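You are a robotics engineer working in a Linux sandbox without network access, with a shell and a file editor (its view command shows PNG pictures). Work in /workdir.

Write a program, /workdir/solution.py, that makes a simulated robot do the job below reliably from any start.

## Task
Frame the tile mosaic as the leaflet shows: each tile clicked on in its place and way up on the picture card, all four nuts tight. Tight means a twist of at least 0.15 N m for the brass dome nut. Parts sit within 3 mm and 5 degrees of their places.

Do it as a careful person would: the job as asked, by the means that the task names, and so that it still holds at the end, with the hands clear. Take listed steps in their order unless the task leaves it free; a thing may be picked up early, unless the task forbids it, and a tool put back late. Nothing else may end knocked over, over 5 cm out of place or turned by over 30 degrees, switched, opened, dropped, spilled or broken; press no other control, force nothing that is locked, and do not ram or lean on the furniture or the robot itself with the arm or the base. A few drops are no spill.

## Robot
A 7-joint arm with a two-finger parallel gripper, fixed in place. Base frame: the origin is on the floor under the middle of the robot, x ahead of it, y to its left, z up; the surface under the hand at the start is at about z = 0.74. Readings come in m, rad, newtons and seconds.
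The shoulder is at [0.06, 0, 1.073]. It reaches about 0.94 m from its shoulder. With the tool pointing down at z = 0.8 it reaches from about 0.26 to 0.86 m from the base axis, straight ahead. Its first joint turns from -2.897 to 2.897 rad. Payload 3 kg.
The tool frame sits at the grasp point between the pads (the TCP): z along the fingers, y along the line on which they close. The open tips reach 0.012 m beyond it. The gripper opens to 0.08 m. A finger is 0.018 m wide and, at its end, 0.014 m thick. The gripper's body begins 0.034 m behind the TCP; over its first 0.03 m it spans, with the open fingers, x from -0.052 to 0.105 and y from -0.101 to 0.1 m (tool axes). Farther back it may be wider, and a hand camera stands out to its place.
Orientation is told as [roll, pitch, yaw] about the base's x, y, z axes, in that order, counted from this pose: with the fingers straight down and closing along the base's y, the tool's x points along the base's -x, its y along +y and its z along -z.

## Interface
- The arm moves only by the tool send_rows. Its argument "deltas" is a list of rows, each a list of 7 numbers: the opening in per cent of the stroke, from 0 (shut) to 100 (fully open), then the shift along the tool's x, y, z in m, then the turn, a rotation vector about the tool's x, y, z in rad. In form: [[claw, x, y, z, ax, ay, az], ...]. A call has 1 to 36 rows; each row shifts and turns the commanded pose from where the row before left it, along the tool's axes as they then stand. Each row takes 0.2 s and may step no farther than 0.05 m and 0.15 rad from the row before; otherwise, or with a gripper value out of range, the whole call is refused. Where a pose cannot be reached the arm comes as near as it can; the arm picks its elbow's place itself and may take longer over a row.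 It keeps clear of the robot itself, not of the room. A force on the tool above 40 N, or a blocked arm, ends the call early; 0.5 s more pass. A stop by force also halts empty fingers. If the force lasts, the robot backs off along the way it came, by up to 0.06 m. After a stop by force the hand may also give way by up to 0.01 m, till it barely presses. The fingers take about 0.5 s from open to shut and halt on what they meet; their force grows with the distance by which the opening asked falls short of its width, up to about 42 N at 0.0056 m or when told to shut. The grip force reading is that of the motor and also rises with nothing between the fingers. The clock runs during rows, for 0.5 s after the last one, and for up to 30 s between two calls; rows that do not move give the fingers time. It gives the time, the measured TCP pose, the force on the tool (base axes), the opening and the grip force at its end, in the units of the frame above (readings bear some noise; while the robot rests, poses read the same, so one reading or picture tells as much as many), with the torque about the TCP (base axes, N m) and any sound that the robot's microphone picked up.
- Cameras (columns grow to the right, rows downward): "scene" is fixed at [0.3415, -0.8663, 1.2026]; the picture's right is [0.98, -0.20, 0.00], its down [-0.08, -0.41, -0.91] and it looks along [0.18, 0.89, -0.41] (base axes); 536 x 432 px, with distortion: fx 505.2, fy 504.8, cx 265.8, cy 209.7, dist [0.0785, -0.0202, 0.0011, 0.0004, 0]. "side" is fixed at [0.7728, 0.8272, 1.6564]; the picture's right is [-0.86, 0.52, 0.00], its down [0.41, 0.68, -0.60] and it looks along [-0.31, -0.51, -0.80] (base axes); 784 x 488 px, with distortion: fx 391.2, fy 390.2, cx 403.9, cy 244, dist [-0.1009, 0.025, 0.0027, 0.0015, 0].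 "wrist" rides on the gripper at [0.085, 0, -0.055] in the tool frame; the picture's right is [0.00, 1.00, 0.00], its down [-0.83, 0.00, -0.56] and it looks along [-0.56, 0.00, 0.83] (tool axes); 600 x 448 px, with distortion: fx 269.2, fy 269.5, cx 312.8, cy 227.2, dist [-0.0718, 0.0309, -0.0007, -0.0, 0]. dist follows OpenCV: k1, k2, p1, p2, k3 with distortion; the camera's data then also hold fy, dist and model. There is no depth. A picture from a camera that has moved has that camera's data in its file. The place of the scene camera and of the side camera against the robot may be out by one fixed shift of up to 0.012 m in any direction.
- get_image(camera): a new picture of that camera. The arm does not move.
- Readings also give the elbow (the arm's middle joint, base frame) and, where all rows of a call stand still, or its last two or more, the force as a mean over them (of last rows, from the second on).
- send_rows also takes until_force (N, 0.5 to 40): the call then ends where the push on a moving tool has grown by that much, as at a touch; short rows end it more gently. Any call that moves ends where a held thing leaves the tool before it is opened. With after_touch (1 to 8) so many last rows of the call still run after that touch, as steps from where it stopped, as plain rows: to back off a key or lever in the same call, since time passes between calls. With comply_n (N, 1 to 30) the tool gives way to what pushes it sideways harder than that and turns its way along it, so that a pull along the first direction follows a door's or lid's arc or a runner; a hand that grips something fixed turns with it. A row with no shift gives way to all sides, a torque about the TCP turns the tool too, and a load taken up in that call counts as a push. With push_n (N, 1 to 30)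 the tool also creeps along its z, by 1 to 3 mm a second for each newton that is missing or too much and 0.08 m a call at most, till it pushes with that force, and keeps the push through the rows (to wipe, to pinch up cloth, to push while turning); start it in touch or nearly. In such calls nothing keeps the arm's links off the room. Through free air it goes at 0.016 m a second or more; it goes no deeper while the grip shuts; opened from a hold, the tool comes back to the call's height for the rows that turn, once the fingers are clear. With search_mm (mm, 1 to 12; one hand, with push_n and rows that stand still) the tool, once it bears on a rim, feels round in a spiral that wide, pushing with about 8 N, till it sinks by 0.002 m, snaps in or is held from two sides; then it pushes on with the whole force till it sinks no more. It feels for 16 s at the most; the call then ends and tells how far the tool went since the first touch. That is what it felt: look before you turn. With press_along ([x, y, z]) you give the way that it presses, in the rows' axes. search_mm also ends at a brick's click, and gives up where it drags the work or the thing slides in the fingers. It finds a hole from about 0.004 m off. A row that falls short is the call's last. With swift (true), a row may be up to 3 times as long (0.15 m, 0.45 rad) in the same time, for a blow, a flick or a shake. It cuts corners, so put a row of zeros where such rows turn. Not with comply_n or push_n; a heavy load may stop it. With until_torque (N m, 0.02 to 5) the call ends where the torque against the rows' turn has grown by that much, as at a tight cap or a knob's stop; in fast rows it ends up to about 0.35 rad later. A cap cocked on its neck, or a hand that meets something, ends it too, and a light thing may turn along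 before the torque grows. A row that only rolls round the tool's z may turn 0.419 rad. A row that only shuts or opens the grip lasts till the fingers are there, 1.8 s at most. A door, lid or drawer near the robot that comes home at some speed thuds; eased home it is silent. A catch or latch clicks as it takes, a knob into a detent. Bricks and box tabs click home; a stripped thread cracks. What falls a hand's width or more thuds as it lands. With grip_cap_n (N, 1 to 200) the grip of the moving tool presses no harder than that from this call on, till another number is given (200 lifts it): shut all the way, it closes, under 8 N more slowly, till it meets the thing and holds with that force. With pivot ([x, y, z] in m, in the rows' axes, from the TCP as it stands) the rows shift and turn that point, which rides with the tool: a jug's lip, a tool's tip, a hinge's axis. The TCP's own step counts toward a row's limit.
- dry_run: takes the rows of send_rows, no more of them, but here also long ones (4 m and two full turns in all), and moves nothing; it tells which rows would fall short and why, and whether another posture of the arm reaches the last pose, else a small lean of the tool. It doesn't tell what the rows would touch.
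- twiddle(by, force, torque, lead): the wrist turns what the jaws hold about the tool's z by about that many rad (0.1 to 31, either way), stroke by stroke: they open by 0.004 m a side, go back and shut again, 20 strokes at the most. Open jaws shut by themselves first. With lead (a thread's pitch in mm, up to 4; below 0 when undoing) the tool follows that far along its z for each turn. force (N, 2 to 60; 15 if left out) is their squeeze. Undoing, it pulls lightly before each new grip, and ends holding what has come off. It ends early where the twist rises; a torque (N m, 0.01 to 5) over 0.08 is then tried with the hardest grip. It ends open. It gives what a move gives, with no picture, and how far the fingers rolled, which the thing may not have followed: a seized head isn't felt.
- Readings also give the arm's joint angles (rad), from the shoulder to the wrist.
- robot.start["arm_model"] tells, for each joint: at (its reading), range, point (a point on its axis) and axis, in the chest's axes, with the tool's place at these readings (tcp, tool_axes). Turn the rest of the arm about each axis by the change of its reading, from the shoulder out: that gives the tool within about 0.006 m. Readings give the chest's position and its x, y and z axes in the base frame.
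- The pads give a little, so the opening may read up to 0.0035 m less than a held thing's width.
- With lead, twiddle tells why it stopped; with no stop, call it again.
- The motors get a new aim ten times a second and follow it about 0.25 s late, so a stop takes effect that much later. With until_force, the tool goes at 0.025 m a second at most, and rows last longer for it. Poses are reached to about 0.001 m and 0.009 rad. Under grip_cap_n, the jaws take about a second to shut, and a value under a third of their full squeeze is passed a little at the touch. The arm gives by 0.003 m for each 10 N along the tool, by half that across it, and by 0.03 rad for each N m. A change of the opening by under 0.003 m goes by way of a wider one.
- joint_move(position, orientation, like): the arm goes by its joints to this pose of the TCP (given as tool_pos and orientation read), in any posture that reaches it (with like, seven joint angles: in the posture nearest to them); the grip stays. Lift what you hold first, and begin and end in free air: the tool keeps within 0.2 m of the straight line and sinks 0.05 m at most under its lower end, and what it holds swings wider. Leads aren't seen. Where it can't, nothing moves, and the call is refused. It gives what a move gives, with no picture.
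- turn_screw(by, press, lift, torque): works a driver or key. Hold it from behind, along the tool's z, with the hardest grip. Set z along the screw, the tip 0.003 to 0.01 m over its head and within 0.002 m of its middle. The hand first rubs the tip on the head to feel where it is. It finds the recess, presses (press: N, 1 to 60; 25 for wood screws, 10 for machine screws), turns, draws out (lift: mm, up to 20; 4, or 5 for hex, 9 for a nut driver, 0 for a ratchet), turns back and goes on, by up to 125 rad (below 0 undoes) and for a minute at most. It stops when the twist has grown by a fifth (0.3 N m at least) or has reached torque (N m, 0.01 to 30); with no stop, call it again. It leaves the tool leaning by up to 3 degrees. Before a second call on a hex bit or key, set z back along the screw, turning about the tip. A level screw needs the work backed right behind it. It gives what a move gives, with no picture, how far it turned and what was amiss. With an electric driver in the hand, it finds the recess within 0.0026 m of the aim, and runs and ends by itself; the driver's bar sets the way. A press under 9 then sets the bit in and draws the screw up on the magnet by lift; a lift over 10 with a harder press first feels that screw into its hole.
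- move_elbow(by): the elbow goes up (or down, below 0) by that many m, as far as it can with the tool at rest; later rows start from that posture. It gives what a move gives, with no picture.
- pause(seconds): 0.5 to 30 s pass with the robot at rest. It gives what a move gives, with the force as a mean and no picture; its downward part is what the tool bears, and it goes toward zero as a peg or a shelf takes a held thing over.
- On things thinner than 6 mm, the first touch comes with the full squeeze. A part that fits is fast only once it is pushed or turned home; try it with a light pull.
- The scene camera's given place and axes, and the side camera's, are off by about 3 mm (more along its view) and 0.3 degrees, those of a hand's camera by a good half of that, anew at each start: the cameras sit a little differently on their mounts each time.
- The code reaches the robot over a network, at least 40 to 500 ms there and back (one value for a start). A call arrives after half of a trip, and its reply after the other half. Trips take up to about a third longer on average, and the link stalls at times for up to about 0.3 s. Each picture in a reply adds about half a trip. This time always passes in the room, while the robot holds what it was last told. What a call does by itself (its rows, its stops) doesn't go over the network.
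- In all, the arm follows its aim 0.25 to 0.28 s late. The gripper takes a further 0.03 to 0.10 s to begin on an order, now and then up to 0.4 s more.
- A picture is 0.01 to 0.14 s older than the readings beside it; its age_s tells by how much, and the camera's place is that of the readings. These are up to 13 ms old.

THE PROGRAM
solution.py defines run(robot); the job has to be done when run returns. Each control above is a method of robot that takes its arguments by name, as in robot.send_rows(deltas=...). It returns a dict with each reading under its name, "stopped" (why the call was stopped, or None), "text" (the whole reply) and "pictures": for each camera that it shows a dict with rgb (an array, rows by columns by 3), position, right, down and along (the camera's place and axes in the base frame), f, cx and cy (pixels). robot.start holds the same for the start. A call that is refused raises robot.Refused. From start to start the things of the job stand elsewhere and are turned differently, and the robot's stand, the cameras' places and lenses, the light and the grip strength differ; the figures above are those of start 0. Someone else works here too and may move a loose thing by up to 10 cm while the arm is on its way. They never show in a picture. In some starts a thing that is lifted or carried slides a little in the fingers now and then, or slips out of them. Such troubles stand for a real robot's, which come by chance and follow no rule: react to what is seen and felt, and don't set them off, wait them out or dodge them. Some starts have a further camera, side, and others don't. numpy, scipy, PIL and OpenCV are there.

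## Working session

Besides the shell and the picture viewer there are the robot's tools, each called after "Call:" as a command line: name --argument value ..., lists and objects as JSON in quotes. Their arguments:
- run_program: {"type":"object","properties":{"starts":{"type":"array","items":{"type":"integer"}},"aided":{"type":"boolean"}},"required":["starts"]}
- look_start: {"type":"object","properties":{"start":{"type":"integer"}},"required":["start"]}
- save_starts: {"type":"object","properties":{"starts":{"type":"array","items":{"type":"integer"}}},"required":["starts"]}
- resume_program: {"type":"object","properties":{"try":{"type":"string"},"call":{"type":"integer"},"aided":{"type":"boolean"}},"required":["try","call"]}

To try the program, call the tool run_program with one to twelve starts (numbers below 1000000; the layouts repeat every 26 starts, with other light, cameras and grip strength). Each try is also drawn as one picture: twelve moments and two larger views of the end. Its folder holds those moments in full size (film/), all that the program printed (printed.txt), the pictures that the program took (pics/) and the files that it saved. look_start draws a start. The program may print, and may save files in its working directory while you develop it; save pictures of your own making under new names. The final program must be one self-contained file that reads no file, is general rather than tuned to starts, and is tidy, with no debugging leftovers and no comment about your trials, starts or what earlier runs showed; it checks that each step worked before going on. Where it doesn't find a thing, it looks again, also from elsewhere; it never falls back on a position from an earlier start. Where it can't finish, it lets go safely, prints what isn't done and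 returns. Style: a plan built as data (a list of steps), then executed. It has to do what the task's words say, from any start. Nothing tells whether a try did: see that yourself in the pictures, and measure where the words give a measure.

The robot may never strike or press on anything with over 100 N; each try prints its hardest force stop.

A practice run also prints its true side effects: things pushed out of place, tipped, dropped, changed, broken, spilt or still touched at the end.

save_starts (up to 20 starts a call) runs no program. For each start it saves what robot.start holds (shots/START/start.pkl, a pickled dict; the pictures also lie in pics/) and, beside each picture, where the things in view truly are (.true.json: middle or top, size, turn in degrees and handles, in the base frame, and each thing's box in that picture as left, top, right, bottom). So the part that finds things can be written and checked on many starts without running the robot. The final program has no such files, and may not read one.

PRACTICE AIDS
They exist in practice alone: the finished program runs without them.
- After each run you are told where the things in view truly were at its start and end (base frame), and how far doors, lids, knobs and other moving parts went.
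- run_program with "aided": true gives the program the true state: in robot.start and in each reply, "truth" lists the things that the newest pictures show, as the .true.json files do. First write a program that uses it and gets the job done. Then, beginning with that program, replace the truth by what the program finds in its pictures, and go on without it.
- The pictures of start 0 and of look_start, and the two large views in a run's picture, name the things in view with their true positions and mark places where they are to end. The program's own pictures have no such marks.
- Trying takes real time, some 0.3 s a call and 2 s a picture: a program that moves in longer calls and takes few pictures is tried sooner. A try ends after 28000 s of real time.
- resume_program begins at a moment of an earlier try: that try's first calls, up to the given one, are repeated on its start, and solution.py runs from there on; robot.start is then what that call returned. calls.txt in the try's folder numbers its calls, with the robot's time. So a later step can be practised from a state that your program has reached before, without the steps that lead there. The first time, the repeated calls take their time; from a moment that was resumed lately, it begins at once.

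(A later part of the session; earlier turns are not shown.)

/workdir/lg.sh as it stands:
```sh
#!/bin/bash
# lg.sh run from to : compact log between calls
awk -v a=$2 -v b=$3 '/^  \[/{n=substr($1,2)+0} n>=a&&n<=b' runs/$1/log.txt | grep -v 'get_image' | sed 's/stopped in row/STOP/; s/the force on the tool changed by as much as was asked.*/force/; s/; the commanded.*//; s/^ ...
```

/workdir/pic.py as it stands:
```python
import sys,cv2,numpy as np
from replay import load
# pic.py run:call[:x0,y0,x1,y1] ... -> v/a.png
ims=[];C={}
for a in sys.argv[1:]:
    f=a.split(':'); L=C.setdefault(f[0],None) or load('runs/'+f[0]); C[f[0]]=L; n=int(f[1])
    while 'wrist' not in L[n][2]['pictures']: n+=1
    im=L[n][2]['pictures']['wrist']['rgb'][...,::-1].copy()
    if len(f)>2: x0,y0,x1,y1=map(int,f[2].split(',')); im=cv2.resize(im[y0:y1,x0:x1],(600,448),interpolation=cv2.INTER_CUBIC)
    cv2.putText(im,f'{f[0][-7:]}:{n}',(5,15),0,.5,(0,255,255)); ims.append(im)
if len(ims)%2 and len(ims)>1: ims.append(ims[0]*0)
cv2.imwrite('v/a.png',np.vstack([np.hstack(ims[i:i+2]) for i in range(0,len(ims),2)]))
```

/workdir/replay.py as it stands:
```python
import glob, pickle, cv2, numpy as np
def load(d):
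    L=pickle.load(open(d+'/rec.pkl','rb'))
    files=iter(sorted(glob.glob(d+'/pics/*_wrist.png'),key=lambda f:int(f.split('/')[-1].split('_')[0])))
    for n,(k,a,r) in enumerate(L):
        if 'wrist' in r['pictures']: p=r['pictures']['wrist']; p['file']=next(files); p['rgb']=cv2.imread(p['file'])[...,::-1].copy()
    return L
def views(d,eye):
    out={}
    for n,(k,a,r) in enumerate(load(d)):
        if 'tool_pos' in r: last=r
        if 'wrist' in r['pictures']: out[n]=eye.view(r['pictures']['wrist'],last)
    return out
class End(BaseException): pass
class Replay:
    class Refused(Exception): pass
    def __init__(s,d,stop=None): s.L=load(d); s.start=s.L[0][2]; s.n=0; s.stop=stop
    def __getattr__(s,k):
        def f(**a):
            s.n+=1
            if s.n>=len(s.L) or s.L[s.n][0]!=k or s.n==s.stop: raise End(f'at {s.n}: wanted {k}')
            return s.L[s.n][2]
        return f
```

Call:
run_program --starts '[224,226,234,235,236,237,238,239,240,241,242,243]'

```text
start 224: the program ran to its end; ended at 1284 s after 607 calls; force stops 0; side effects: none; picture: runs/045_start224/film.png
truly, at the start (base frame, m): long frame rail middle [0.277, 0.292, 0.75], turned -48.0 degrees; short frame rail middle [0.263, 0.677, 0.75], turned 9.0 degrees; long frame rail middle [0.337, 0.323, 0.75], turned -45.0 degrees; short frame rail middle [0.657, 0.304, 0.75], turned 33.0 degrees; brass dome nut middle [0.104, 0.554, 0.747], turned -167.0 degrees; brass dome nut middle [-0.002, 0.607, 0.747], turned -67.0 degrees; brass dome nut middle [0.563, 0.008, 0.747], turned -73.0 degrees; brass dome nut middle [0.703, -0.017, 0.747], turned 54.0 degrees; red poured tile middle [0.803, 0.307, 0.746], turned -60.0 degrees; orange poured tile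 middle [0.016, 0.791, 0.746], turned 107.0 degrees; yellow poured tile middle [0.762, 0.086, 0.746], turned 74.0 degrees; green poured tile middle [0.183, 0.534, 0.746], turned 62.0 degrees; teal poured tile middle [0.093, 0.68, 0.746], turned 96.0 degrees; purple poured tile middle [0.636, 0.095, 0.746], turned 138.0 degrees; pink poured tile middle [0.072, 0.487, 0.746], turned 118.0 degrees; white poured tile middle [0.865, 0.193, 0.746], turned 147.0 degrees
truly, at the end (base frame, m): long frame rail middle [0.381, 0.382, 0.762], turned -45.0 degrees; short frame rail middle [0.312, 0.572, 0.762], turned 45.0 degrees; long frame rail middle [0.502, 0.502, 0.762], turned -45.0 degrees; short frame rail middle [0.571, 0.311, 0.762], turned 45.0 degrees; brass dome nut middle [0.252, 0.513, 0.779], turned 140.0 degrees; brass dome nut middle [0.373, 0.632, 0.779], turned -137.0 degrees; brass dome nut middle [0.632, 0.371, 0.779], turned -67.0 degrees; brass dome nut middle [0.511, 0.251, 0.779], turned 78.0 degrees; red poured tile middle [0.373, 0.559, 0.764], turned -45.0 degrees; orange poured tile middle [0.419, 0.512, 0.764], turned -45.0 degrees; yellow poured tile middle [0.465, 0.465, 0.764], turned -45.0 degrees; green poured tile middle [0.512, 0.418, 0.764], turned -45.0 degrees; teal poured tile middle [0.558, 0.371, 0.764], turned -45.0 degrees; purple poured tile middle [0.326, 0.513, 0.764], turned -46.0 degrees; pink poured tile middle [0.372, 0.466, 0.764], turned -45.0 degrees; white poured tile middle [0.419, 0.419, 0.764], turned -46.0 degrees
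The mosaic is framed.

start 226: the program ran to its end; ended at 1731 s after 823 calls; force stops 0; side effects: none; picture: runs/045_start226/film.png
truly, at the start (base frame, m): long frame rail middle [0.46, 0.06, 0.75], turned -90.0 degrees; short frame rail middle [0.683, 0.326, 0.75], turned -3.0 degrees; long frame rail middle [0.526, -0.019, 0.75], turned -94.0 degrees; short frame rail middle [0.698, -0.194, 0.75], turned 8.0 degrees; brass dome nut middle [0.425, 0.451, 0.747], turned 39.0 degrees; brass dome nut middle [0.545, 0.251, 0.747], turned 113.0 degrees; brass dome nut middle [0.696, -0.312, 0.747], turned -155.0 degrees; brass dome nut middle [0.784, -0.256, 0.747], turned -150.0 degrees; red poured tile middle [0.814, -0.44, 0.746], turned -150.0 degrees; orange poured tile middle [0.449, 0.3, 0.746], turned 74.0 degrees; yellow poured tile middle [0.762, -0.339, 0.746], turned -147.0 degrees; green poured tile middle [0.505, 0.392, 0.746], turned 111.0 degrees; teal poured tile middle [0.648, 0.587, 0.746], turned -112.0 degrees; purple poured tile middle [0.476, -0.313, 0.746], turned 81.0 degrees; pink poured tile middle [0.608, 0.468, 0.746], turned -147.0 degrees; white poured tile middle [0.644, -0.384, 0.746], turned -18.0 degrees
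truly, at the end (base frame, m): long frame rail middle [0.589, 0.05, 0.762], turned -90.0 degrees; short frame rail middle [0.675, 0.234, 0.762], turned 0.0 degrees; long frame rail middle [0.759, 0.05, 0.762], turned -90.0 degrees; short frame rail middle [0.674, -0.134, 0.762], turned 0.0 degrees; brass dome nut middle [0.759, 0.234, 0.779], turned -155.0 degrees; brass dome nut middle [0.589, 0.234, 0.779], turned 73.0 degrees; brass dome nut middle [0.59, -0.134, 0.779], turned -160.0 degrees; brass dome nut middle [0.76, -0.134, 0.779], turned 178.0 degrees; red poured tile middle [0.707, 0.182, 0.764], turned -90.0 degrees; orange poured tile middle [0.707, 0.116, 0.764], turned -90.0 degrees; yellow poured tile middle [0.708, 0.05, 0.764], turned -90.0 degrees; green poured tile middle [0.708, -0.016, 0.764], turned -90.0 degrees; teal poured tile middle [0.708, -0.082, 0.764], turned -90.0 degrees; purple poured tile middle [0.641, 0.182, 0.764], turned -90.0 degrees; pink poured tile middle [0.641, 0.116, 0.764], turned -90.0 degrees; white poured tile middle [0.642, 0.05, 0.764], turned -90.0 degrees
"click on tile 5 of the top row": the part has slipped from the jaws.
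"lay the bottom rail": the long rail does not lie as it did.
"lay the left rail": the part has slipped from the jaws.
"put on the bottom right nut": the part has slipped from the jaws.
The mosaic is framed.

start 234: the program ran to its end; ended at 1324 s after 679 calls; force stops 0; side effects: none; picture: runs/045_start234/film.png
truly, at the start (base frame, m): long frame rail middle [0.423, 0.177, 0.75], turned -90.0 degrees; short frame rail middle [0.634, 0.407, 0.75], turned -6.0 degrees; long frame rail middle [0.472, 0.103, 0.75], turned -88.0 degrees; short frame rail middle [0.676, -0.102, 0.75], turned -8.0 degrees; brass dome nut middle [0.394, 0.599, 0.747], turned -141.0 degrees; brass dome nut middle [0.412, 0.55, 0.747], turned 152.0 degrees; brass dome nut middle [0.424, -0.22, 0.747], turned 51.0 degrees; brass dome nut middle [0.522, -0.273, 0.747], turned -130.0 degrees; red poured tile middle [0.601, -0.4, 0.746], turned 86.0 degrees; orange poured tile middle [0.638, 0.499, 0.746], turned 60.0 degrees; yellow poured tile middle [0.629, -0.263, 0.746], turned -139.0 degrees; green poured tile middle [0.485, 0.423, 0.746], turned 4.0 degrees; teal poured tile middle [0.624, 0.662, 0.746], turned 58.0 degrees; purple poured tile middle [0.492, -0.154, 0.746], turned -62.0 degrees; pink poured tile middle [0.517, 0.626, 0.746], turned -124.0 degrees; white poured tile middle [0.432, -0.35, 0.746], turned -155.0 degrees
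truly, at the end (base frame, m): long frame rail middle [0.54, 0.15, 0.762], turned -90.0 degrees; short frame rail middle [0.626, 0.333, 0.762], turned 0.0 degrees; long frame rail middle [0.71, 0.149, 0.762], turned -90.0 degrees; short frame rail middle [0.624, -0.034, 0.762], turned 0.0 degrees; brass dome nut middle [0.711, 0.333, 0.779], turned 160.0 degrees; brass dome nut middle [0.541, 0.334, 0.779], turned 103.0 degrees; brass dome nut middle [0.539, -0.034, 0.779], turned 46.0 degrees; brass dome nut middle [0.709, -0.035, 0.779], turned -141.0 degrees; red poured tile middle [0.659, 0.281, 0.764], turned -91.0 degrees; orange poured tile middle [0.659, 0.215, 0.764], turned -90.0 degrees; yellow poured tile middle [0.658, 0.149, 0.764], turned -90.0 degrees; green poured tile middle [0.658, 0.083, 0.764], turned -91.0 degrees; teal poured tile middle [0.657, 0.017, 0.764], turned -90.0 degrees; purple poured tile middle [0.593, 0.282, 0.764], turned -91.0 degrees; pink poured tile middle [0.593, 0.216, 0.764], turned -90.0 degrees; white poured tile middle [0.592, 0.15, 0.764], turned -91.0 degrees
"click on tile 5 of the top row": a finger met something beside the tile.
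"lay the top rail": the part has slipped from the jaws.
The mosaic is framed.

start 235: the program ran to its end; ended at 1695 s after 867 calls; force stops 0; side effects: none; picture: runs/045_start235/film.png
truly, at the start (base frame, m): long frame rail middle [0.307, 0.218, 0.75], turned -89.0 degrees; short frame rail middle [0.558, 0.339, 0.75], turned 4.0 degrees; long frame rail middle [0.372, 0.016, 0.75], turned -94.0 degrees; short frame rail middle [0.522, -0.148, 0.75], turned -1.0 degrees; brass dome nut middle [0.291, 0.452, 0.747], turned -59.0 degrees; brass dome nut middle [0.443, 0.5, 0.747], turned -47.0 degrees; brass dome nut middle [0.298, -0.092, 0.747], turned 177.0 degrees; brass dome nut middle [0.367, -0.419, 0.747], turned 121.0 degrees; red poured tile middle [0.66, -0.277, 0.746], turned -136.0 degrees; orange poured tile middle [0.595, 0.512, 0.746], turned 8.0 degrees; yellow poured tile middle [0.514, -0.414, 0.746], turned -167.0 degrees; green poured tile middle [0.401, 0.361, 0.746], turned -65.0 degrees; teal poured tile middle [0.532, 0.413, 0.746], turned -49.0 degrees; purple poured tile middle [0.326, -0.239, 0.746], turned -106.0 degrees; pink poured tile middle [0.364, 0.511, 0.746], turned -37.0 degrees; white poured tile middle [0.529, -0.318, 0.746], turned 106.0 degrees
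truly, at the end (base frame, m): long frame rail middle [0.439, 0.1, 0.762], turned -90.0 degrees; short frame rail middle [0.525, 0.284, 0.767], turned 0.0 degrees; long frame rail middle [0.609, 0.099, 0.762], turned -90.0 degrees; short frame rail middle [0.524, -0.084, 0.762], turned 0.0 degrees; brass dome nut middle [0.439, -0.084, 0.779], turned -170.0 degrees; brass dome nut middle [0.44, 0.284, 0.78], turned -65.0 degrees; brass dome nut middle [0.606, 0.339, 0.747], turned -34.0 degrees; brass dome nut middle [0.609, -0.084, 0.779], turned 124.0 degrees; red poured tile middle [0.558, 0.232, 0.764], turned -90.0 degrees; orange poured tile middle [0.558, 0.166, 0.764], turned -90.0 degrees; yellow poured tile middle [0.558, 0.1, 0.764], turned -91.0 degrees; green poured tile middle [0.558, 0.034, 0.764], turned -90.0 degrees; teal poured tile middle [0.558, -0.032, 0.764], turned -90.0 degrees; purple poured tile middle [0.492, 0.232, 0.764], turned -90.0 degrees; pink poured tile middle [0.492, 0.166, 0.764], turned -91.0 degrees; white poured tile middle [0.492, 0.1, 0.764], turned -90.0 degrees
"click on tile 1 of the top row": a finger met something beside the tile.
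"put on the top left nut": the nut does not go down into its place.
"put on the top left nut": the nut does not go down into its place.
"put on the top left nut": the nut does not go down into its place.
"put on the top left nut": the nut does not go down into its place.
"put on the top left nut": the nut does not go down into its place.
"put on the top left nut": the nut does not go down into its place.
"put on the top left nut": the nut does not go down into its place.
"put on the top left nut": the nut does not go down into its place.
"put on the top left nut": the nut does not go down into its place.
Not done: put on the top left nut; tighten the top left nut; look the mosaic over

start 236: the program ran to its end; ended at 1321 s after 617 calls; force stops 1, the hardest at 40 N; side effects: none; picture: runs/045_start236/film.png
truly, at the start (base frame, m): long frame rail middle [0.348, -0.236, 0.75], turned -136.0 degrees; short frame rail middle [0.721, -0.231, 0.75], turned -42.0 degrees; long frame rail middle [0.413, -0.24, 0.75], turned -134.0 degrees; short frame rail middle [0.249, -0.549, 0.75], turned -144.0 degrees; brass dome nut middle [0.606, -0.032, 0.747], turned 180.0 degrees; brass dome nut middle [0.765, 0.037, 0.747], turned 51.0 degrees; brass dome nut middle [0.213, -0.467, 0.747], turned 67.0 degrees; brass dome nut middle [0.271, -0.43, 0.747], turned 120.0 degrees; red poured tile middle [0.343, -0.731, 0.746], turned -67.0 degrees; orange poured tile middle [0.735, -0.125, 0.746], turned 27.0 degrees; yellow poured tile middle [0.117, -0.464, 0.746], turned -64.0 degrees; green poured tile middle [0.785, -0.039, 0.746], turned 169.0 degrees; teal poured tile middle [0.793, -0.198, 0.746], turned -73.0 degrees; purple poured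 tile middle [0.057, -0.618, 0.746], turned 85.0 degrees; pink poured tile middle [0.844, -0.099, 0.746], turned -110.0 degrees; white poured tile middle [0.128, -0.676, 0.746], turned 26.0 degrees
truly, at the end (base frame, m): long frame rail middle [0.452, -0.31, 0.762], turned -135.0 degrees; short frame rail middle [0.643, -0.241, 0.762], turned -45.0 degrees; long frame rail middle [0.572, -0.431, 0.762], turned -135.0 degrees; short frame rail middle [0.383, -0.501, 0.762], turned -45.0 degrees; brass dome nut middle [0.582, -0.18, 0.779], turned 119.0 degrees; brass dome nut middle [0.702, -0.301, 0.779], turned 15.0 degrees; brass dome nut middle [0.322, -0.44, 0.779], turned 74.0 degrees; brass dome nut middle [0.442, -0.561, 0.779], turned 72.0 degrees; red poured tile middle [0.629, -0.301, 0.764], turned -135.0 degrees; orange poured tile middle [0.582, -0.347, 0.764], turned -135.0 degrees; yellow poured tile middle [0.535, -0.394, 0.764], turned -135.0 degrees; green poured tile middle [0.489, -0.441, 0.764], turned -135.0 degrees; teal poured tile middle [0.442, -0.487, 0.764], turned -135.0 degrees; purple poured tile middle [0.582, -0.254, 0.764], turned -136.0 degrees; pink poured tile middle [0.536, -0.301, 0.764], turned -136.0 degrees; white poured tile middle [0.489, -0.347, 0.764], turned -135.0 degrees
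"click on tile 4 of the bottom row": the jaws shut to 0.000 m, not on the tile.
The mosaic is framed.

start 237: the program ran to its end; ended at 1576 s after 786 calls; force stops 0; side effects: none; picture: runs/045_start237/film.png
truly, at the start (base frame, m): long frame rail middle [0.338, -0.303, 0.75], turned -135.0 degrees; short frame rail middle [0.73, -0.262, 0.75], turned -61.0 degrees; long frame rail middle [0.394, -0.336, 0.75], turned -133.0 degrees; short frame rail middle [0.357, -0.622, 0.75], turned -45.0 degrees; brass dome nut middle [0.702, 0.045, 0.747], turned -18.0 degrees; brass dome nut middle [0.595, -0.172, 0.747], turned 139.0 degrees; brass dome nut middle [0.138, -0.801, 0.747], turned 88.0 degrees; brass dome nut middle [0.349, -0.722, 0.747], turned -162.0 degrees; red poured tile middle [0.153, -0.535, 0.746], turned -163.0 degrees; orange poured tile middle [0.791, -0.192, 0.746], turned -60.0 degrees; yellow poured tile middle [0.232, -0.698, 0.746], turned 38.0 degrees; green poured tile middle [0.619, -0.045, 0.746], turned 73.0 degrees; teal poured tile middle [0.774, -0.051, 0.746], turned -48.0 degrees; purple poured tile middle [0.108, -0.684, 0.746], turned 116.0 degrees; pink poured tile middle [0.538, -0.108, 0.746], turned -145.0 degrees; white poured tile middle [0.207, -0.596, 0.746], turned -139.0 degrees
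truly, at the end (base frame, m): long frame rail middle [0.452, -0.382, 0.762], turned -135.0 degrees; short frame rail middle [0.643, -0.312, 0.762], turned -45.0 degrees; long frame rail middle [0.573, -0.503, 0.762], turned -135.0 degrees; short frame rail middle [0.381, -0.572, 0.762], turned -45.0 degrees; brass dome nut middle [0.322, -0.511, 0.779], turned -91.0 degrees; brass dome nut middle [0.583, -0.252, 0.779], turned 104.0 degrees; brass dome nut middle [0.703, -0.373, 0.779], turned 139.0 degrees; brass dome nut middle [0.441, -0.632, 0.779], turned 168.0 degrees; red poured tile middle [0.629, -0.373, 0.764], turned -135.0 degrees; orange poured tile middle [0.583, -0.419, 0.764], turned -135.0 degrees; yellow poured tile middle [0.536, -0.466, 0.764], turned -135.0 degrees; green poured tile middle [0.489, -0.512, 0.764], turned -135.0 degrees; teal poured tile middle [0.442, -0.559, 0.764], turned -135.0 degrees; purple poured tile middle [0.583, -0.326, 0.764], turned -135.0 degrees; pink poured tile middle [0.536, -0.372, 0.764], turned -136.0 degrees; white poured tile middle [0.489, -0.419, 0.764], turned -136.0 degrees
"click on tile 4 of the top row": the part has slipped from the jaws.
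"put on the top left nut": the part has slipped from the jaws.
The mosaic is framed.

start 238: the program ran to its end; ended at 1413 s after 783 calls; force stops 0; side effects: none; picture: runs/045_start238/film.png
truly, at the start (base frame, m): long frame rail middle [0.369, 0.109, 0.75], turned -89.0 degrees; short frame rail middle [0.541, 0.349, 0.75], turned -171.0 degrees; long frame rail middle [0.429, 0.038, 0.75], turned -88.0 degrees; short frame rail middle [0.687, -0.268, 0.75], turned -88.0 degrees; brass dome nut middle [0.333, 0.376, 0.747], turned -21.0 degrees; brass dome nut middle [0.422, 0.269, 0.747], turned 153.0 degrees; brass dome nut middle [0.344, -0.414, 0.747], turned 120.0 degrees; brass dome nut middle [0.349, -0.212, 0.747], turned 60.0 degrees; red poured tile middle [0.404, -0.314, 0.746], turned -11.0 degrees; orange poured tile middle [0.365, 0.497, 0.746], turned -34.0 degrees; yellow poured tile middle [0.586, -0.294, 0.746], turned -27.0 degrees; green poured tile middle [0.393, 0.402, 0.746], turned -81.0 degrees; teal poured tile middle [0.647, 0.423, 0.746], turned -103.0 degrees; purple poured tile middle [0.624, -0.193, 0.746], turned -112.0 degrees; pink poured tile middle [0.53, 0.606, 0.746], turned 83.0 degrees; white poured tile middle [0.488, -0.29, 0.746], turned 23.0 degrees
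truly, at the end (base frame, m): long frame rail middle [0.66, 0.05, 0.762], turned -90.0 degrees; short frame rail middle [0.575, 0.234, 0.762], turned 180.0 degrees; long frame rail middle [0.49, 0.049, 0.762], turned -90.0 degrees; short frame rail middle [0.575, -0.135, 0.762], turned 0.0 degrees; brass dome nut middle [0.659, 0.234, 0.779], turned -72.0 degrees; brass dome nut middle [0.489, 0.233, 0.779], turned 97.0 degrees; brass dome nut middle [0.49, -0.135, 0.779], turned 143.0 degrees; brass dome nut middle [0.66, -0.134, 0.779], turned -60.0 degrees; red poured tile middle [0.607, 0.182, 0.764], turned -90.0 degrees; orange poured tile middle [0.608, 0.116, 0.764], turned -90.0 degrees; yellow poured tile middle [0.608, 0.05, 0.764], turned -90.0 degrees; green poured tile middle [0.608, -0.016, 0.764], turned -90.0 degrees; teal poured tile middle [0.608, -0.082, 0.764], turned -90.0 degrees; purple poured tile middle [0.541, 0.182, 0.764], turned -90.0 degrees; pink poured tile middle [0.542, 0.116, 0.764], turned -90.0 degrees; white poured tile middle [0.542, 0.05, 0.764], turned -90.0 degrees
The mosaic is framed.

start 239: the program ran to its end; ended at 1308 s after 675 calls; force stops 0; side effects: none; picture: runs/045_start239/film.png
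truly, at the start (base frame, m): long frame rail middle [0.402, 0.162, 0.75], turned -48.0 degrees; short frame rail middle [0.437, 0.496, 0.75], turned 54.0 degrees; long frame rail middle [0.497, 0.162, 0.75], turned -40.0 degrees; short frame rail middle [0.775, 0.144, 0.75], turned 41.0 degrees; brass dome nut middle [0.161, 0.538, 0.747], turned -161.0 degrees; brass dome nut middle [0.331, 0.38, 0.747], turned 39.0 degrees; brass dome nut middle [0.655, -0.012, 0.747], turned 56.0 degrees; brass dome nut middle [0.778, -0.063, 0.747], turned 155.0 degrees; red poured tile middle [0.873, 0.111, 0.746], turned -43.0 degrees; orange poured tile middle [0.246, 0.473, 0.746], turned 114.0 degrees; yellow poured tile middle [0.935, 0.002, 0.746], turned 57.0 degrees; green poured tile middle [0.216, 0.371, 0.746], turned 33.0 degrees; teal poured tile middle [0.263, 0.743, 0.746], turned 20.0 degrees; purple poured tile middle [0.671, -0.09, 0.746], turned -114.0 degrees; pink poured tile middle [0.336, 0.659, 0.746], turned 82.0 degrees; white poured tile middle [0.836, 0.032, 0.746], turned 172.0 degrees
truly, at the end (base frame, m): long frame rail middle [0.644, 0.361, 0.762], turned -45.0 degrees; short frame rail middle [0.453, 0.432, 0.762], turned 45.0 degrees; long frame rail middle [0.522, 0.241, 0.762], turned -45.0 degrees; short frame rail middle [0.711, 0.17, 0.762], turned 44.0 degrees; brass dome nut middle [0.515, 0.492, 0.779], turned 143.0 degrees; brass dome nut middle [0.393, 0.372, 0.779], turned 4.0 degrees; brass dome nut middle [0.773, 0.229, 0.779], turned 57.0 degrees; brass dome nut middle [0.651, 0.11, 0.779], turned 153.0 degrees; red poured tile middle [0.514, 0.418, 0.764], turned -46.0 degrees; orange poured tile middle [0.56, 0.371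, 0.764], turned -45.0 degrees; yellow poured tile middle [0.607, 0.324, 0.764], turned -45.0 degrees; green poured tile middle [0.653, 0.277, 0.764], turned -45.0 degrees; teal poured tile middle [0.699, 0.23, 0.764], turned -45.0 degrees; purple poured tile middle [0.467, 0.372, 0.764], turned -46.0 degrees; pink poured tile middle [0.513, 0.325, 0.764], turned -46.0 degrees; white poured tile middle [0.559, 0.278, 0.764], turned -46.0 degrees
"click on tile 2 of the top row": the jaws shut to 0.000 m, not on the tile.
The mosaic is framed.

start 240: the program ran to its end; ended at 1275 s after 653 calls; force stops 0; side effects: none; picture: runs/045_start240/film.png
truly, at the start (base frame, m): long frame rail middle [0.421, 0.173, 0.75], turned -91.0 degrees; short frame rail middle [0.645, 0.372, 0.75], turned -180.0 degrees; long frame rail middle [0.484, 0.172, 0.75], turned 93.0 degrees; short frame rail middle [0.521, -0.404, 0.75], turned 15.0 degrees; brass dome nut middle [0.568, 0.433, 0.747], turned 94.0 degrees; brass dome nut middle [0.663, 0.523, 0.747], turned -14.0 degrees; brass dome nut middle [0.403, -0.174, 0.747], turned 119.0 degrees; brass dome nut middle [0.751, -0.184, 0.747], turned -131.0 degrees; red poured tile middle [0.767, -0.102, 0.746], turned -139.0 degrees; orange poured tile middle [0.73, 0.444, 0.746], turned -30.0 degrees; yellow poured tile middle [0.634, -0.126, 0.746], turned -167.0 degrees; green poured tile middle [0.437, 0.599, 0.746], turned -113.0 degrees; teal poured tile middle [0.55, 0.61, 0.746], turned 134.0 degrees; purple poured tile middle [0.714, -0.29, 0.746], turned -71.0 degrees; pink poured tile middle [0.501, 0.502, 0.746], turned -19.0 degrees; white poured tile middle [0.544, -0.28,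 0.746], turned 137.0 degrees
truly, at the end (base frame, m): long frame rail middle [0.71, 0.15, 0.762], turned -90.0 degrees; short frame rail middle [0.623, -0.034, 0.762], turned 180.0 degrees; long frame rail middle [0.539, 0.15, 0.762], turned 90.0 degrees; short frame rail middle [0.625, 0.334, 0.762], turned 0.0 degrees; brass dome nut middle [0.54, 0.334, 0.779], turned 57.0 degrees; brass dome nut middle [0.71, 0.334, 0.779], turned -51.0 degrees; brass dome nut middle [0.539, -0.034, 0.779], turned 109.0 degrees; brass dome nut middle [0.709, -0.034, 0.779], turned -143.0 degrees; red poured tile middle [0.658, 0.282, 0.764], turned -90.0 degrees; orange poured tile middle [0.658, 0.216, 0.764], turned -90.0 degrees; yellow poured tile middle [0.658, 0.15, 0.764], turned -91.0 degrees; green poured tile middle [0.657, 0.084, 0.764], turned -90.0 degrees; teal poured tile middle [0.657, 0.018, 0.764], turned -90.0 degrees; purple poured tile middle [0.592, 0.282, 0.764], turned -90.0 degrees; pink poured tile middle [0.592, 0.216, 0.764], turned -90.0 degrees; white poured tile middle [0.592, 0.15, 0.764], turned -90.0 degrees
The mosaic is framed.

start 241: the program ran to its end; ended at 1298 s after 613 calls; force stops 0; side effects: none; picture: runs/045_start241/film.png
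truly, at the start (base frame, m): long frame rail middle [0.311, -0.205, 0.75], turned -134.0 degrees; short frame rail middle [0.827, -0.193, 0.75], turned 37.0 degrees; long frame rail middle [0.352, -0.244, 0.75], turned -134.0 degrees; short frame rail middle [0.296, -0.571, 0.75], turned -41.0 degrees; brass dome nut middle [0.562, -0.118, 0.747], turned 98.0 degrees; brass dome nut middle [0.687, -0.104, 0.747], turned -162.0 degrees; brass dome nut middle [0.185, -0.263, 0.747], turned 5.0 degrees; brass dome nut middle [0.141, -0.458, 0.747], turned 141.0 degrees; red poured tile middle [0.13, -0.383, 0.746], turned 145.0 degrees; orange poured tile middle [0.819, -0.072, 0.746], turned 135.0 degrees; yellow poured tile middle [0.201, -0.764, 0.746], turned -15.0 degrees; green poured tile middle [0.647, -0.214, 0.746], turned -39.0 degrees; teal poured tile middle [0.69, -0.012, 0.746], turned -28.0 degrees; purple poured tile middle [0.068, -0.755, 0.746], turned -6.0 degrees; pink poured tile middle [0.535, -0.044, 0.746], turned 131.0 degrees; white poured tile middle [0.202, -0.62, 0.746], turned -50.0 degrees
truly, at the end (base frame, m): long frame rail middle [0.382, -0.311, 0.762], turned -135.0 degrees; short frame rail middle [0.312, -0.502, 0.762], turned -45.0 degrees; long frame rail middle [0.502, -0.432, 0.762], turned -135.0 degrees; short frame rail middle [0.572, -0.242, 0.762], turned -45.0 degrees; brass dome nut middle [0.512, -0.182, 0.779], turned 62.0 degrees; brass dome nut middle [0.251, -0.441, 0.779], turned 114.0 degrees; brass dome nut middle [0.632, -0.302, 0.779], turned 21.0 degrees; brass dome nut middle [0.371, -0.562, 0.779], turned 129.0 degrees; red poured tile middle [0.558, -0.302, 0.764], turned -135.0 degrees; orange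 poured tile middle [0.512, -0.348, 0.764], turned -136.0 degrees; yellow poured tile middle [0.465, -0.395, 0.764], turned -135.0 degrees; green poured tile middle [0.418, -0.442, 0.764], turned -135.0 degrees; teal poured tile middle [0.371, -0.488, 0.764], turned -135.0 degrees; purple poured tile middle [0.512, -0.255, 0.764], turned -135.0 degrees; pink poured tile middle [0.465, -0.302, 0.764], turned -135.0 degrees; white poured tile middle [0.418, -0.348, 0.764], turned -135.0 degrees
The mosaic is framed.

start 242: the program ran to its end; ended at 1123 s after 572 calls; force stops 0; side effects: none; picture: runs/045_start242/film.png
truly, at the start (base frame, m): long frame rail middle [0.414, 0.109, 0.75], turned -90.0 degrees; short frame rail middle [0.641, 0.384, 0.75], turned -13.0 degrees; long frame rail middle [0.469, 0.107, 0.75], turned -91.0 degrees; short frame rail middle [0.702, -0.205, 0.75], turned -169.0 degrees; brass dome nut middle [0.396, 0.53, 0.747], turned -69.0 degrees; brass dome nut middle [0.504, 0.623, 0.747], turned 95.0 degrees; brass dome nut middle [0.372, 0.154, 0.747], turned 85.0 degrees; brass dome nut middle [0.541, -0.228, 0.747], turned -85.0 degrees; red poured tile middle [0.618, -0.289, 0.746], turned 85.0 degrees; orange poured tile middle [0.682, 0.507, 0.746], turned -85.0 degrees; yellow poured tile middle [0.621, -0.419, 0.746], turned -154.0 degrees; green poured tile middle [0.531, 0.46, 0.746], turned -87.0 degrees; teal poured tile middle [0.606, 0.547, 0.746], turned -1.0 degrees; purple poured tile middle [0.428, -0.258, 0.746], turned -111.0 degrees; pink poured tile middle [0.511, 0.559, 0.746], turned -115.0 degrees; white poured tile middle [0.516, -0.365, 0.746], turned -164.0 degrees
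truly, at the end (base frame, m): long frame rail middle [0.54, 0.099, 0.762], turned -90.0 degrees; short frame rail middle [0.625, 0.283, 0.762], turned 0.0 degrees; long frame rail middle [0.711, 0.099, 0.762], turned -90.0 degrees; short frame rail middle [0.625, -0.085, 0.762], turned -180.0 degrees; brass dome nut middle [0.54, -0.085, 0.779], turned -141.0 degrees; brass dome nut middle [0.71, 0.283, 0.779], turned 35.0 degrees; brass dome nut middle [0.54, 0.283, 0.779], turned 50.0 degrees; brass dome nut middle [0.71, -0.085, 0.779], turned -85.0 degrees; red poured tile middle [0.658, 0.231, 0.764], turned -90.0 degrees; orange poured tile middle [0.658, 0.165, 0.764], turned -90.0 degrees; yellow poured tile middle [0.658, 0.099, 0.764], turned -90.0 degrees; green poured tile middle [0.658, 0.033, 0.764], turned -90.0 degrees; teal poured tile middle [0.658, -0.033, 0.764], turned -90.0 degrees; purple poured tile middle [0.592, 0.231, 0.764], turned -90.0 degrees; pink poured tile middle [0.592, 0.165, 0.764], turned -90.0 degrees; white poured tile middle [0.592, 0.099, 0.764], turned -90.0 degrees
The mosaic is framed.

start 243: the program ran to its end; ended at 1751 s after 916 calls; force stops 0; side effects: none; picture: runs/045_start243/film.png
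truly, at the start (base frame, m): long frame rail middle [0.292, -0.141, 0.75], turned 41.0 degrees; short frame rail middle [0.6, -0.029, 0.75], turned -61.0 degrees; long frame rail middle [0.351, -0.201, 0.75], turned -134.0 degrees; short frame rail middle [0.111, -0.613, 0.75], turned 42.0 degrees; brass dome nut middle [0.538, 0.093, 0.747], turned -21.0 degrees; brass dome nut middle [0.864, 0.007, 0.747], turned 105.0 degrees; brass dome nut middle [0.002, -0.494, 0.747], turned 53.0 degrees; brass dome nut middle [0.084, -0.36, 0.747], turned 134.0 degrees; red poured tile middle [0.274, -0.494, 0.746], turned 111.0 degrees; orange poured tile middle [0.647, 0.109, 0.746], turned 58.0 degrees; yellow poured tile middle [0.061, -0.519, 0.746], turned 152.0 degrees; green poured tile middle [0.591, 0.157, 0.746], turned -53.0 degrees; teal poured tile middle [0.749, -0.028, 0.746], turned -105.0 degrees; purple poured tile middle [0.124, -0.464, 0.746], turned 61.0 degrees; pink poured tile middle [0.782, 0.177, 0.746], turned 72.0 degrees; white poured tile middle [0.215, -0.703, 0.746], turned -71.0 degrees
truly, at the end (base frame, m): long frame rail middle [0.417, -0.204, 0.762], turned 45.0 degrees; short frame rail middle [0.608, -0.135, 0.762], turned -45.0 degrees; long frame rail middle [0.538, -0.325, 0.762], turned -135.0 degrees; short frame rail middle [0.347, -0.394, 0.762], turned 135.0 degrees; brass dome nut middle [0.548, -0.075, 0.779], turned -73.0 degrees; brass dome nut middle [0.668, -0.196, 0.779], turned -98.0 degrees; brass dome nut middle [0.287, -0.334, 0.779], turned 72.0 degrees; brass dome nut middle [0.407, -0.455, 0.779], turned 139.0 degrees; red poured tile middle [0.594, -0.195, 0.764], turned -135.0 degrees; orange poured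 tile middle [0.547, -0.242, 0.764], turned -136.0 degrees; yellow poured tile middle [0.5, -0.288, 0.764], turned -136.0 degrees; green poured tile middle [0.454, -0.335, 0.764], turned -136.0 degrees; teal poured tile middle [0.407, -0.381, 0.764], turned -135.0 degrees; purple poured tile middle [0.548, -0.148, 0.764], turned -135.0 degrees; pink poured tile middle [0.501, -0.195, 0.764], turned -135.0 degrees; white poured tile middle [0.454, -0.241, 0.764], turned -135.0 degrees
"click on tile 5 of the bottom row": the part has slipped from the jaws.
"click on tile 5 of the bottom row": the jaws shut to 0.000 m, not on the tile.
"put on the top right nut": the nut does not sit right.
The mosaic is framed.
```

```bash
cd /workdir; grep -nE "^STEP|^confirm the (left|top rail|bottom rail|right|bottom left)" runs/045_start235/log.txt | sed -n '14,42p' | cut -c1-140; A=$(grep "^STEP lay the left" runs/045_start235/log.txt | head -1| awk '{print $NF}'); ./lg.sh 045_start235 $((A+8)) $((A+24)) 200 | cut -c1-185
```

```text
220:STEP click on tile 2 of the bottom row 145
248:STEP click on tile 4 of the bottom row 164
276:STEP look the tiles over 183
292:STEP lay the top rail 188
319:confirm the top rail 1.0 [ 0.076   1.0388 -0.258 ] [-1.6983 -0.2852  1.063 ]
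320:STEP lay the bottom rail 208
346:confirm the bottom rail 0.91 [-0.0897 -0.3944 -0.0323] [ 0.3982 -2.5346 -1.7406]
347:STEP lay the left rail 227
371:confirm the left rail 0.8 [ 0.1171 -1.0165  1.0261] [ 0.673  -5.5403 -2.7618]
372:STEP lay the right rail 244
400:confirm the right rail 0.91 [ 0.0655 -0.3026  0.1271] [ 0.3765 -2.8811 -1.5945]
401:STEP put on the bottom left nut 265
423:confirm the bottom left nut 0.98 [-0.2495  0.005  -0.0256] [ 0.889  -0.272   0.0009]
424:STEP tighten the bottom left nut 280
479:confirm the bottom left nut 1.0 [-0.0311  0.418   0.1337] [ 0.4976 -0.3376  0.0117]
480:STEP put on the top right nut 334
505:STEP tighten the top right nut 351
564:STEP put on the bottom right nut 408
587:STEP tighten the bottom right nut 423
683:STEP put on the top left nut 517
750:STEP put on the top left nut 559
814:STEP put on the top left nut 600
877:STEP put on the top left nut 640
935:STEP put on the top left nut 675
994:STEP put on the top left nut 711
1057:STEP put on the top left nut 751
1120:STEP put on the top left nut 791
1178:STEP put on the top left nut 826
[235] grip_cap_n=200 n=1 claw=0.0 sum=[0. 0. 0.] | t 467.3 [0.5775 0.3398 0.7612] [0.002 -0.005 -3.081] F [0.0 -0.2 0.02] M [0.0 0.02 -0.02] w 0.0212  
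[236] n=6 claw=0.0 sum=[ -0.3   0.1 -62. ] | t 469.4 [0.5772 0.3396 0.8231] [0.002 -0.007 -3.081] F [0.7 0.3 -0.5] M [0.01 0.0 0.0] w 0.0212  
[237] n=5 claw=0.0 sum=[-34.6  54.6   0.2] | t 471.1 [0.5454 0.2835 0.8226] [0.0 0.003 -3.14] F [-0.27 -0.42 -0.77] M [0.0 -0.04 0.05] w 0.0212  
held short rail [0.1745 0.1797 0.7665] [ 0.0468 -1.8018  3.0294] 0.88 0.88
board [ 0.7457 -0.4538 -0.    ] 0.4320104942572288
[239] n=4 claw=0.0 sum=[-0.9 -0.4 26.6] | t 472.8 [0.5447 0.284 0.7966] [-0.002 -0.009 -3.14] F [0.08 -0.08 -0.75] M [-0.01 -0.05 -0.03] w 0.0212  
[240] until_force=6 n=22 claw=0.0 sum=[ 0.2  0.1 25.6] | t 478.1 [0.5443 0.284 0.7734] [-0.002 -0.007 -3.14] F [-0.7 -0.2 0.8] M [0.04 -0.08 -0.03] w 0.0212 STOP 22: force
left align [-0.2853  0.1347 -0.6037]
release 0.010562021058263704 0.0192
[241] n=4 claw=0.0 sum=[ -0.1  -0.  -13.6] | t 479.6 [0.545 0.2829 0.7871] [-0.002 -0.009 -3.14] F [-0.1 0.4 -0.1] M [-0.01 -0.01 -0.01] w 0.0212  
[242] n=1 claw=31.2 sum=[0. 0. 0.] | t 480.6 [0.545 0.283 0.7871] [-0.002 -0.009 -3.14] F [0.06 0.15 -0.01] M [0.01 0.04 0.02] w 0.0312  
[243] n=12 claw=31.2 sum=[ -0.7  -0.1 -75. ] | t 483.7 [0.5441 0.2842 0.862] [-0.002 -0.009 -3.14] F [-0.21 0.01 0.05] M [-0.04 -0.05 -0.03] w 0.0312  
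confirm the left rail 0.8 [ 0.1171 -1.0165  1.0261] [ 0.673  -5.5403 -2.7618]
STEP lay the right rail 244
grasp the right rail True None 0.53 [ 0.5215 -0.1485  0.7607] [3.1246 0.     0.    ] 0.039999999999999994
[245] n=36 claw=80.0 sum=[191.5  27.9  26.7] | t 492.6 [0.5278 -0.0203 0.8479] [-0.005 0.124 0.056] F [-0.7 0.4 -0.9] M [-0.03 0.02 0.01] w 0.0798  
[246] n=25 claw=80.0 sum=[ -89.5 -110.6   -8.1] | t 498.3 [0.5206 -0.1798 0.8403] [0.002 0.199 -1.588] F [0.03 0.13 0.03] M [0.03 -0.01 0.01] w 0.0798  
[248] n=36 claw=80.0 sum=[-6.3  9.3  4.5] | t 506.5 [0.5216 -0.1503 0.8358] [-0.002 0.017 2.766] F [-0.5 -0.9 -0.8] M [0.01 0.0 0.0] w 0.0798  
[249] n=6 claw=80.0 sum=[-0.5 -2.3  0.3] | t 508.4 [0.5213 -0.1486 0.8354] [0.0 -0.002 3.126] F [0.09 0.12 -0.1] M [0.01 0.0 0.0] w 0.0798  
close 0.86 [0.211 0.594 0.   ]
[251] n=5 claw=40.0 sum=[ 0.5 -0.7 50.7] | t 510.8 [0.5219 -0.1477 0.7839] [0.0 -0.002 3.126] F [-0.01 -0.22 -0.17] M [-0.01 0.0 -0.03] w 0.0399  
```

```bash
cd /workdir && ./lg.sh 045_start235 270 296 200 | cut -c1-175 | grep -v "n=1 claw=30\|n=3 claw=30" | head -34; ./lg.sh 045_start235 524 545 200 | cut -c1-175 | head -24; python3 t60.py '045_start235'; python3 pic.py 045_start235:244 045_start235:280 045_start235:334 045_start235:529
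```

```text
[270] grip_cap_n=24 n=1 claw=0.0 sum=[0. 0. 0.] | t 546.2 [0.4433 0.4991 0.7558] [-0.001 0.0 -1.922] F [0.13 0.06 0.14] M [0.0 -0.01 0.02] w 0.021  
[271] n=6 claw=0.0 sum=[ -0.   -0.1 -62. ] | t 548.1 [0.4429 0.4994 0.8178] [-0.002 -0.002 -1.922] F [0.1 -0.5 -0.1] M [-0.01 0.03 0.06] w 0.021  
[272] n=9 claw=0.0 sum=[-192.5   97.4    0.1] | t 550.6 [0.4394 0.2831 0.8183] [0.005 -0.001 -2.271] F [0.07 -0.47 -0.14] M [-0.05 -0.01 -0.04] w 0.021  
held nut [-0.515   0.1906  0.5568] [0. 0. 0.] 0.91 0.91
board [ 1.1836 -0.2419 -0.    ] 2.3247846441580915
[274] n=3 claw=0.0 sum=[-0.4  0.1 17.9] | t 552.2 [0.4384 0.2824 0.8] [-0.003 0.0 -2.269] F [0.22 -0.01 -0.99] M [-0.03 0.0 0.0] w 0.021  
[275] n=3 claw=0.0 sum=[ 0.8  0.5 -0.4] | t 553.5 [0.4405 0.2829 0.8003] [-0.004 0.0 -2.262] F [0.32 0.24 -0.64] M [-0.01 -0.01 0.03] w 0.021  
[276] n=3 claw=0.0 sum=[-0.9 -0.8 -0.1] | t 554.9 [0.4396 0.2826 0.8003] [0.005 -0.003 -2.269] F [-0.38 0.05 -0.63] M [0.02 0.03 -0.03] w 0.021  
[277] until_force=6 n=8 claw=0.0 sum=[ 0.  -0.   8.9] | t 557.0 [0.4391 0.2826 0.7936] [0.004 -0.003 -2.271] F [-0.6 -0.8 -0.7] M [0.0 0.03 -0.01] w 0.021 STOP 7: force
left align [-0.2035 -0.0919 -0.7572]
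release 0.0 0.0034
[278] n=1 claw=31.0 sum=[0. 0. 0.] | t 558.1 [0.4391 0.2826 0.7935] [0.004 -0.003 -2.271] F [-0.17 0.21 -0.08] M [-0.01 0.01 0.03] w 0.0311  
[279] n=12 claw=31.0 sum=[ -0.2   0.3 -75. ] | t 561.2 [0.4388 0.283 0.869] [0.004 -0.003 -2.271] F [0.14 -0.24 0.1] M [-0.01 0.06 0.0] w 0.0311  
confirm the bottom left nut 0.98 [-0.2495  0.005  -0.0256] [ 0.889  -0.272   0.0009]
STEP tighten the bottom left nut 280
[281] n=4 claw=30.0 sum=[ 1.   0.7 37.3] | t 563.2 [0.4408 0.283 0.8313] [0.0 0.002 -2.309] F [0.02 0.13 -0.6] M [-0.02 -0.01 0.01] w 0.0302  
[282] n=4 claw=30.0 sum=[-0.4 -0.7 20.6] | t 564.7 [0.4395 0.2837 0.8108] [-0.002 0.002 -2.311] F [0.3 -0.23 -0.44] M [0.04 -0.03 0.0] w 0.0302  
[283] until_force=6 n=9 claw=30.0 sum=[-0.   0.  24.1] | t 567.2 [0.4397 0.2838 0.7865] [0.0 0.002 -2.309] F [-0.3 0.0 0.2] M [0.0 -0.03 0.01] w 0.0302  
[285] grip_cap_n=24 n=1 claw=0.0 sum=[0. 0. 0.] | t 569.4 [0.4397 0.2834 0.7873] [0.0 0.002 -2.32] F [0.13 -0.11 -0.02] M [0.02 0.02 0.0] w 0.0212  
[286] until_torque=0.1 n=18 claw=0.0 sum=[0.  0.  0.8] | t 573.7 [0.4401 0.2834 0.7864] [0.002 0.0 -1.136] F [-0.5 0.4 0.4] M [-0.04 0.03 -0.02] w 0.0211  
[288] n=13 claw=30.0 sum=[ 0.   0.  -0.8] | t 578.0 [0.4396 0.2833 0.7881] [0.0 0.005 -2.307] F [-0.5 -0.3 0.1] M [0.03 0.0 0.04] w 0.0302  
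[289] grip_cap_n=24 n=1 claw=0.0 sum=[0. 0. 0.] | t 579.3 [0.44 0.2829 0.7882] [0.0 -0.002 -2.312] F [1.0 -0.81 0.13] M [0.01 -0.02 0.03] w 0.0213  
[290] until_torque=0.1 n=18 claw=0.0 sum=[0.  0.  0.8] | t 584.3 [0.4393 0.283 0.7873] [0.0 0.0 -1.127] F [0.0 -0.1 -2.1] M [-0.01 -0.01 0.02] w 0.0213  
[292] n=13 claw=30.0 sum=[ 0.   0.  -0.8] | t 589.4 [0.44 0.2835 0.7893] [-0.002 0.004 -2.309] F [1.1 -0.6 -0.3] M [0.04 0.0 0.0] w 0.0298  
[294] grip_cap_n=24 n=1 claw=0.0 sum=[0. 0. 0.] | t 591.9 [0.44 0.2835 0.7868] [-0.001 -0.003 -2.313] F [-0.15 0.12 -0.04] M [0.0 0.02 0.0] w 0.0213  
[295] until_torque=0.1 n=18 claw=0.0 sum=[0.  0.  0.8] | t 596.2 [0.4393 0.2836 0.7862] [0.002 0.002 -1.14] F [-1.5 3.3 0.3] M [0.02 0.01 0.01] w 0.0211  
[524] grip_cap_n=24 n=1 claw=0.0 sum=[0. 0. 0.] | t 1014.6 [0.2999 -0.0945 0.7557] [-0.002 0.304 -0.871] F [0.09 0.05 0.0] M [0.02 -0.02 0.03] w 0.0206  
[525] n=6 claw=0.0 sum=[ 18.6  -0.1 -59.2] | t 1016.4 [0.2998 -0.0947 0.8177] [-0.002 0.304 -0.871] F [0.9 -0.1 -0.4] M [-0.01 0.0 0.02] w 0.0206  
[526] n=6 claw=0.0 sum=[-75.1  21.8 -23.6] | t 1018.4 [0.3669 -0.1427 0.8175] [0.007 0.299 -0.923] F [0.51 -0.28 -0.23] M [-0.01 0.0 0.01] w 0.0206  
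held nut [-0.0751  0.232   0.2195] [0. 0. 0.] 0.95 0.95
[528] until_force=3 n=14 claw=0.0 sum=[-16.5  -0.4  53.4] | t 1022.1 [0.367 -0.1422 0.7623] [0.007 0.298 -0.925] F [0.1 -0.1 -0.7] M [0.03 -0.03 -0.02] w 0.0206  
[529] until_force=3 n=13 claw=0.0 sum=[-4.2 -0.1 13.8] | t 1024.3 [0.3669 -0.1426 0.7556] [0.007 0.298 -0.925] F [0.9 -0.4 -0.9] M [0.03 0.03 0.0] w 0.0206 STOP 8: force
release 0.0 0.0
[530] n=1 claw=50.6 sum=[0. 0. 0.] | t 1025.4 [0.3669 -0.1426 0.7556] [0.007 0.3 -0.925] F [0.0 0.07 -0.15] M [-0.02 0.0 -0.05] w 0.0505  
[531] n=12 claw=50.6 sum=[ 22.2   0.5 -71.6] | t 1028.5 [0.3672 -0.1416 0.8314] [0.007 0.298 -0.925] F [0.02 0.0 0.01] M [0.01 0.03 0.01] w 0.0505  
[532] n=12 claw=50.6 sum=[ 13.9  -8.  -89.5] | t 1031.6 [0.3603 -0.1533 0.9216] [-0.002 0.201 -1.927] F [0.05 -0.03 -0.22] M [-0.01 0.03 0.01] w 0.0505  
[534] n=16 claw=50.6 sum=[ 1.5 17.1  0.3] | t 1035.8 [0.3773 -0.1447 0.9212] [-0.004 0.201 -0.433] F [0.47 0.03 0.14] M [-0.01 -0.02 0.0] w 0.0505  
[536] n=16 claw=50.6 sum=[ 1.1 15.8 -0.2] | t 1040.0 [0.3724 -0.1288 0.9213] [0.0 0.199 1.072] F [-0.03 0.05 -0.09] M [0.0 -0.03 0.01] w 0.0505  
[538] n=16 claw=50.6 sum=[10.5  6.5  0.9] | t 1044.1 [0.3678 -0.1406 0.9223] [-0.004 0.1 2.564] F [0.08 0.22 -0.27] M [0.0 -0.05 -0.02] w 0.0505  
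 [ 240. -159.    8.] 0.02 0.94
stray 0.94 [ 240.4295 -159.4928    7.6769] 0.02 False True
grasp the top left nut True None 0.01 [ 0.3648 -0.1402  0.7547] [2.3458 0.     0.    ] 0.039999999999999994
[540] n=6 claw=80.0 sum=[-8.8  1.7 92.1] | t 1059.0 [0.3646 -0.1409 0.8289] [0.005 0.0 2.349] F [0.21 -0.07 -0.5] M [-0.01 0.04 -0.02] w 0.0801  
close 0.96 [-0.0105 -0.0002  0.    ]
[542] n=5 claw=40.0 sum=[-0.3 -0.8 50.2] | t 1060.9 [0.3648 -0.1403 0.7794] [-0.001 0.004 2.4] F [0.01 0.2 -0.36] M [-0.01 0.02 0.03] w 0.0398  
[543] until_force=6 n=9 claw=40.0 sum=[-0.1  0.  24.7] | t 1063.4 [0.3654 -0.1393 0.7555] [-0.001 0.004 2.4] F [0.5 -0.6 -0.1] M [0.0 0.0 -0.02] w 0.0398  
[544] grip_cap_n=24 n=1 claw=0.0 sum=[0. 0. 0.] | t 1065.3 [0.3652 -0.1396 0.7555] [-0.001 0.004 2.4] F [0.11 -0.04 0.15] M [0.0 0.0 0.0] w 0.0212  
[545] n=6 claw=0.0 sum=[  0.2  -0.1 -62. ] | t 1067.3 [0.3644 -0.1404 0.8178] [-0.003 0.004 2.4] F [0.6 -0.1 -0.1] M [0.01 -0.06 0.0] w 0.0212  
3
2 0.1S 0.2S 0.2S 0.3S
1 0.1S 0.2- 0.1S 0.2S 0.2S 0.3S
total turn pct [27.152  27.7608 30.196  33.24   33.488  33.6864 33.736 ]
045_start235 bottom left nut 27.2 0.1:15.3S 0.2:2.6- 0.1:8.6S 0.2:0.4S 0.2:0.0S 0.3:0.1S
045_start235 top right nut 33.2 0.1:32.7S 0.2:0.2S 0.2:0.1S 0.3:0.2S
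045_start235 bottom right nut 33.7 0.1:33.5S 0.2:0.2S 0.2:0.0S 0.3:0.0S
```

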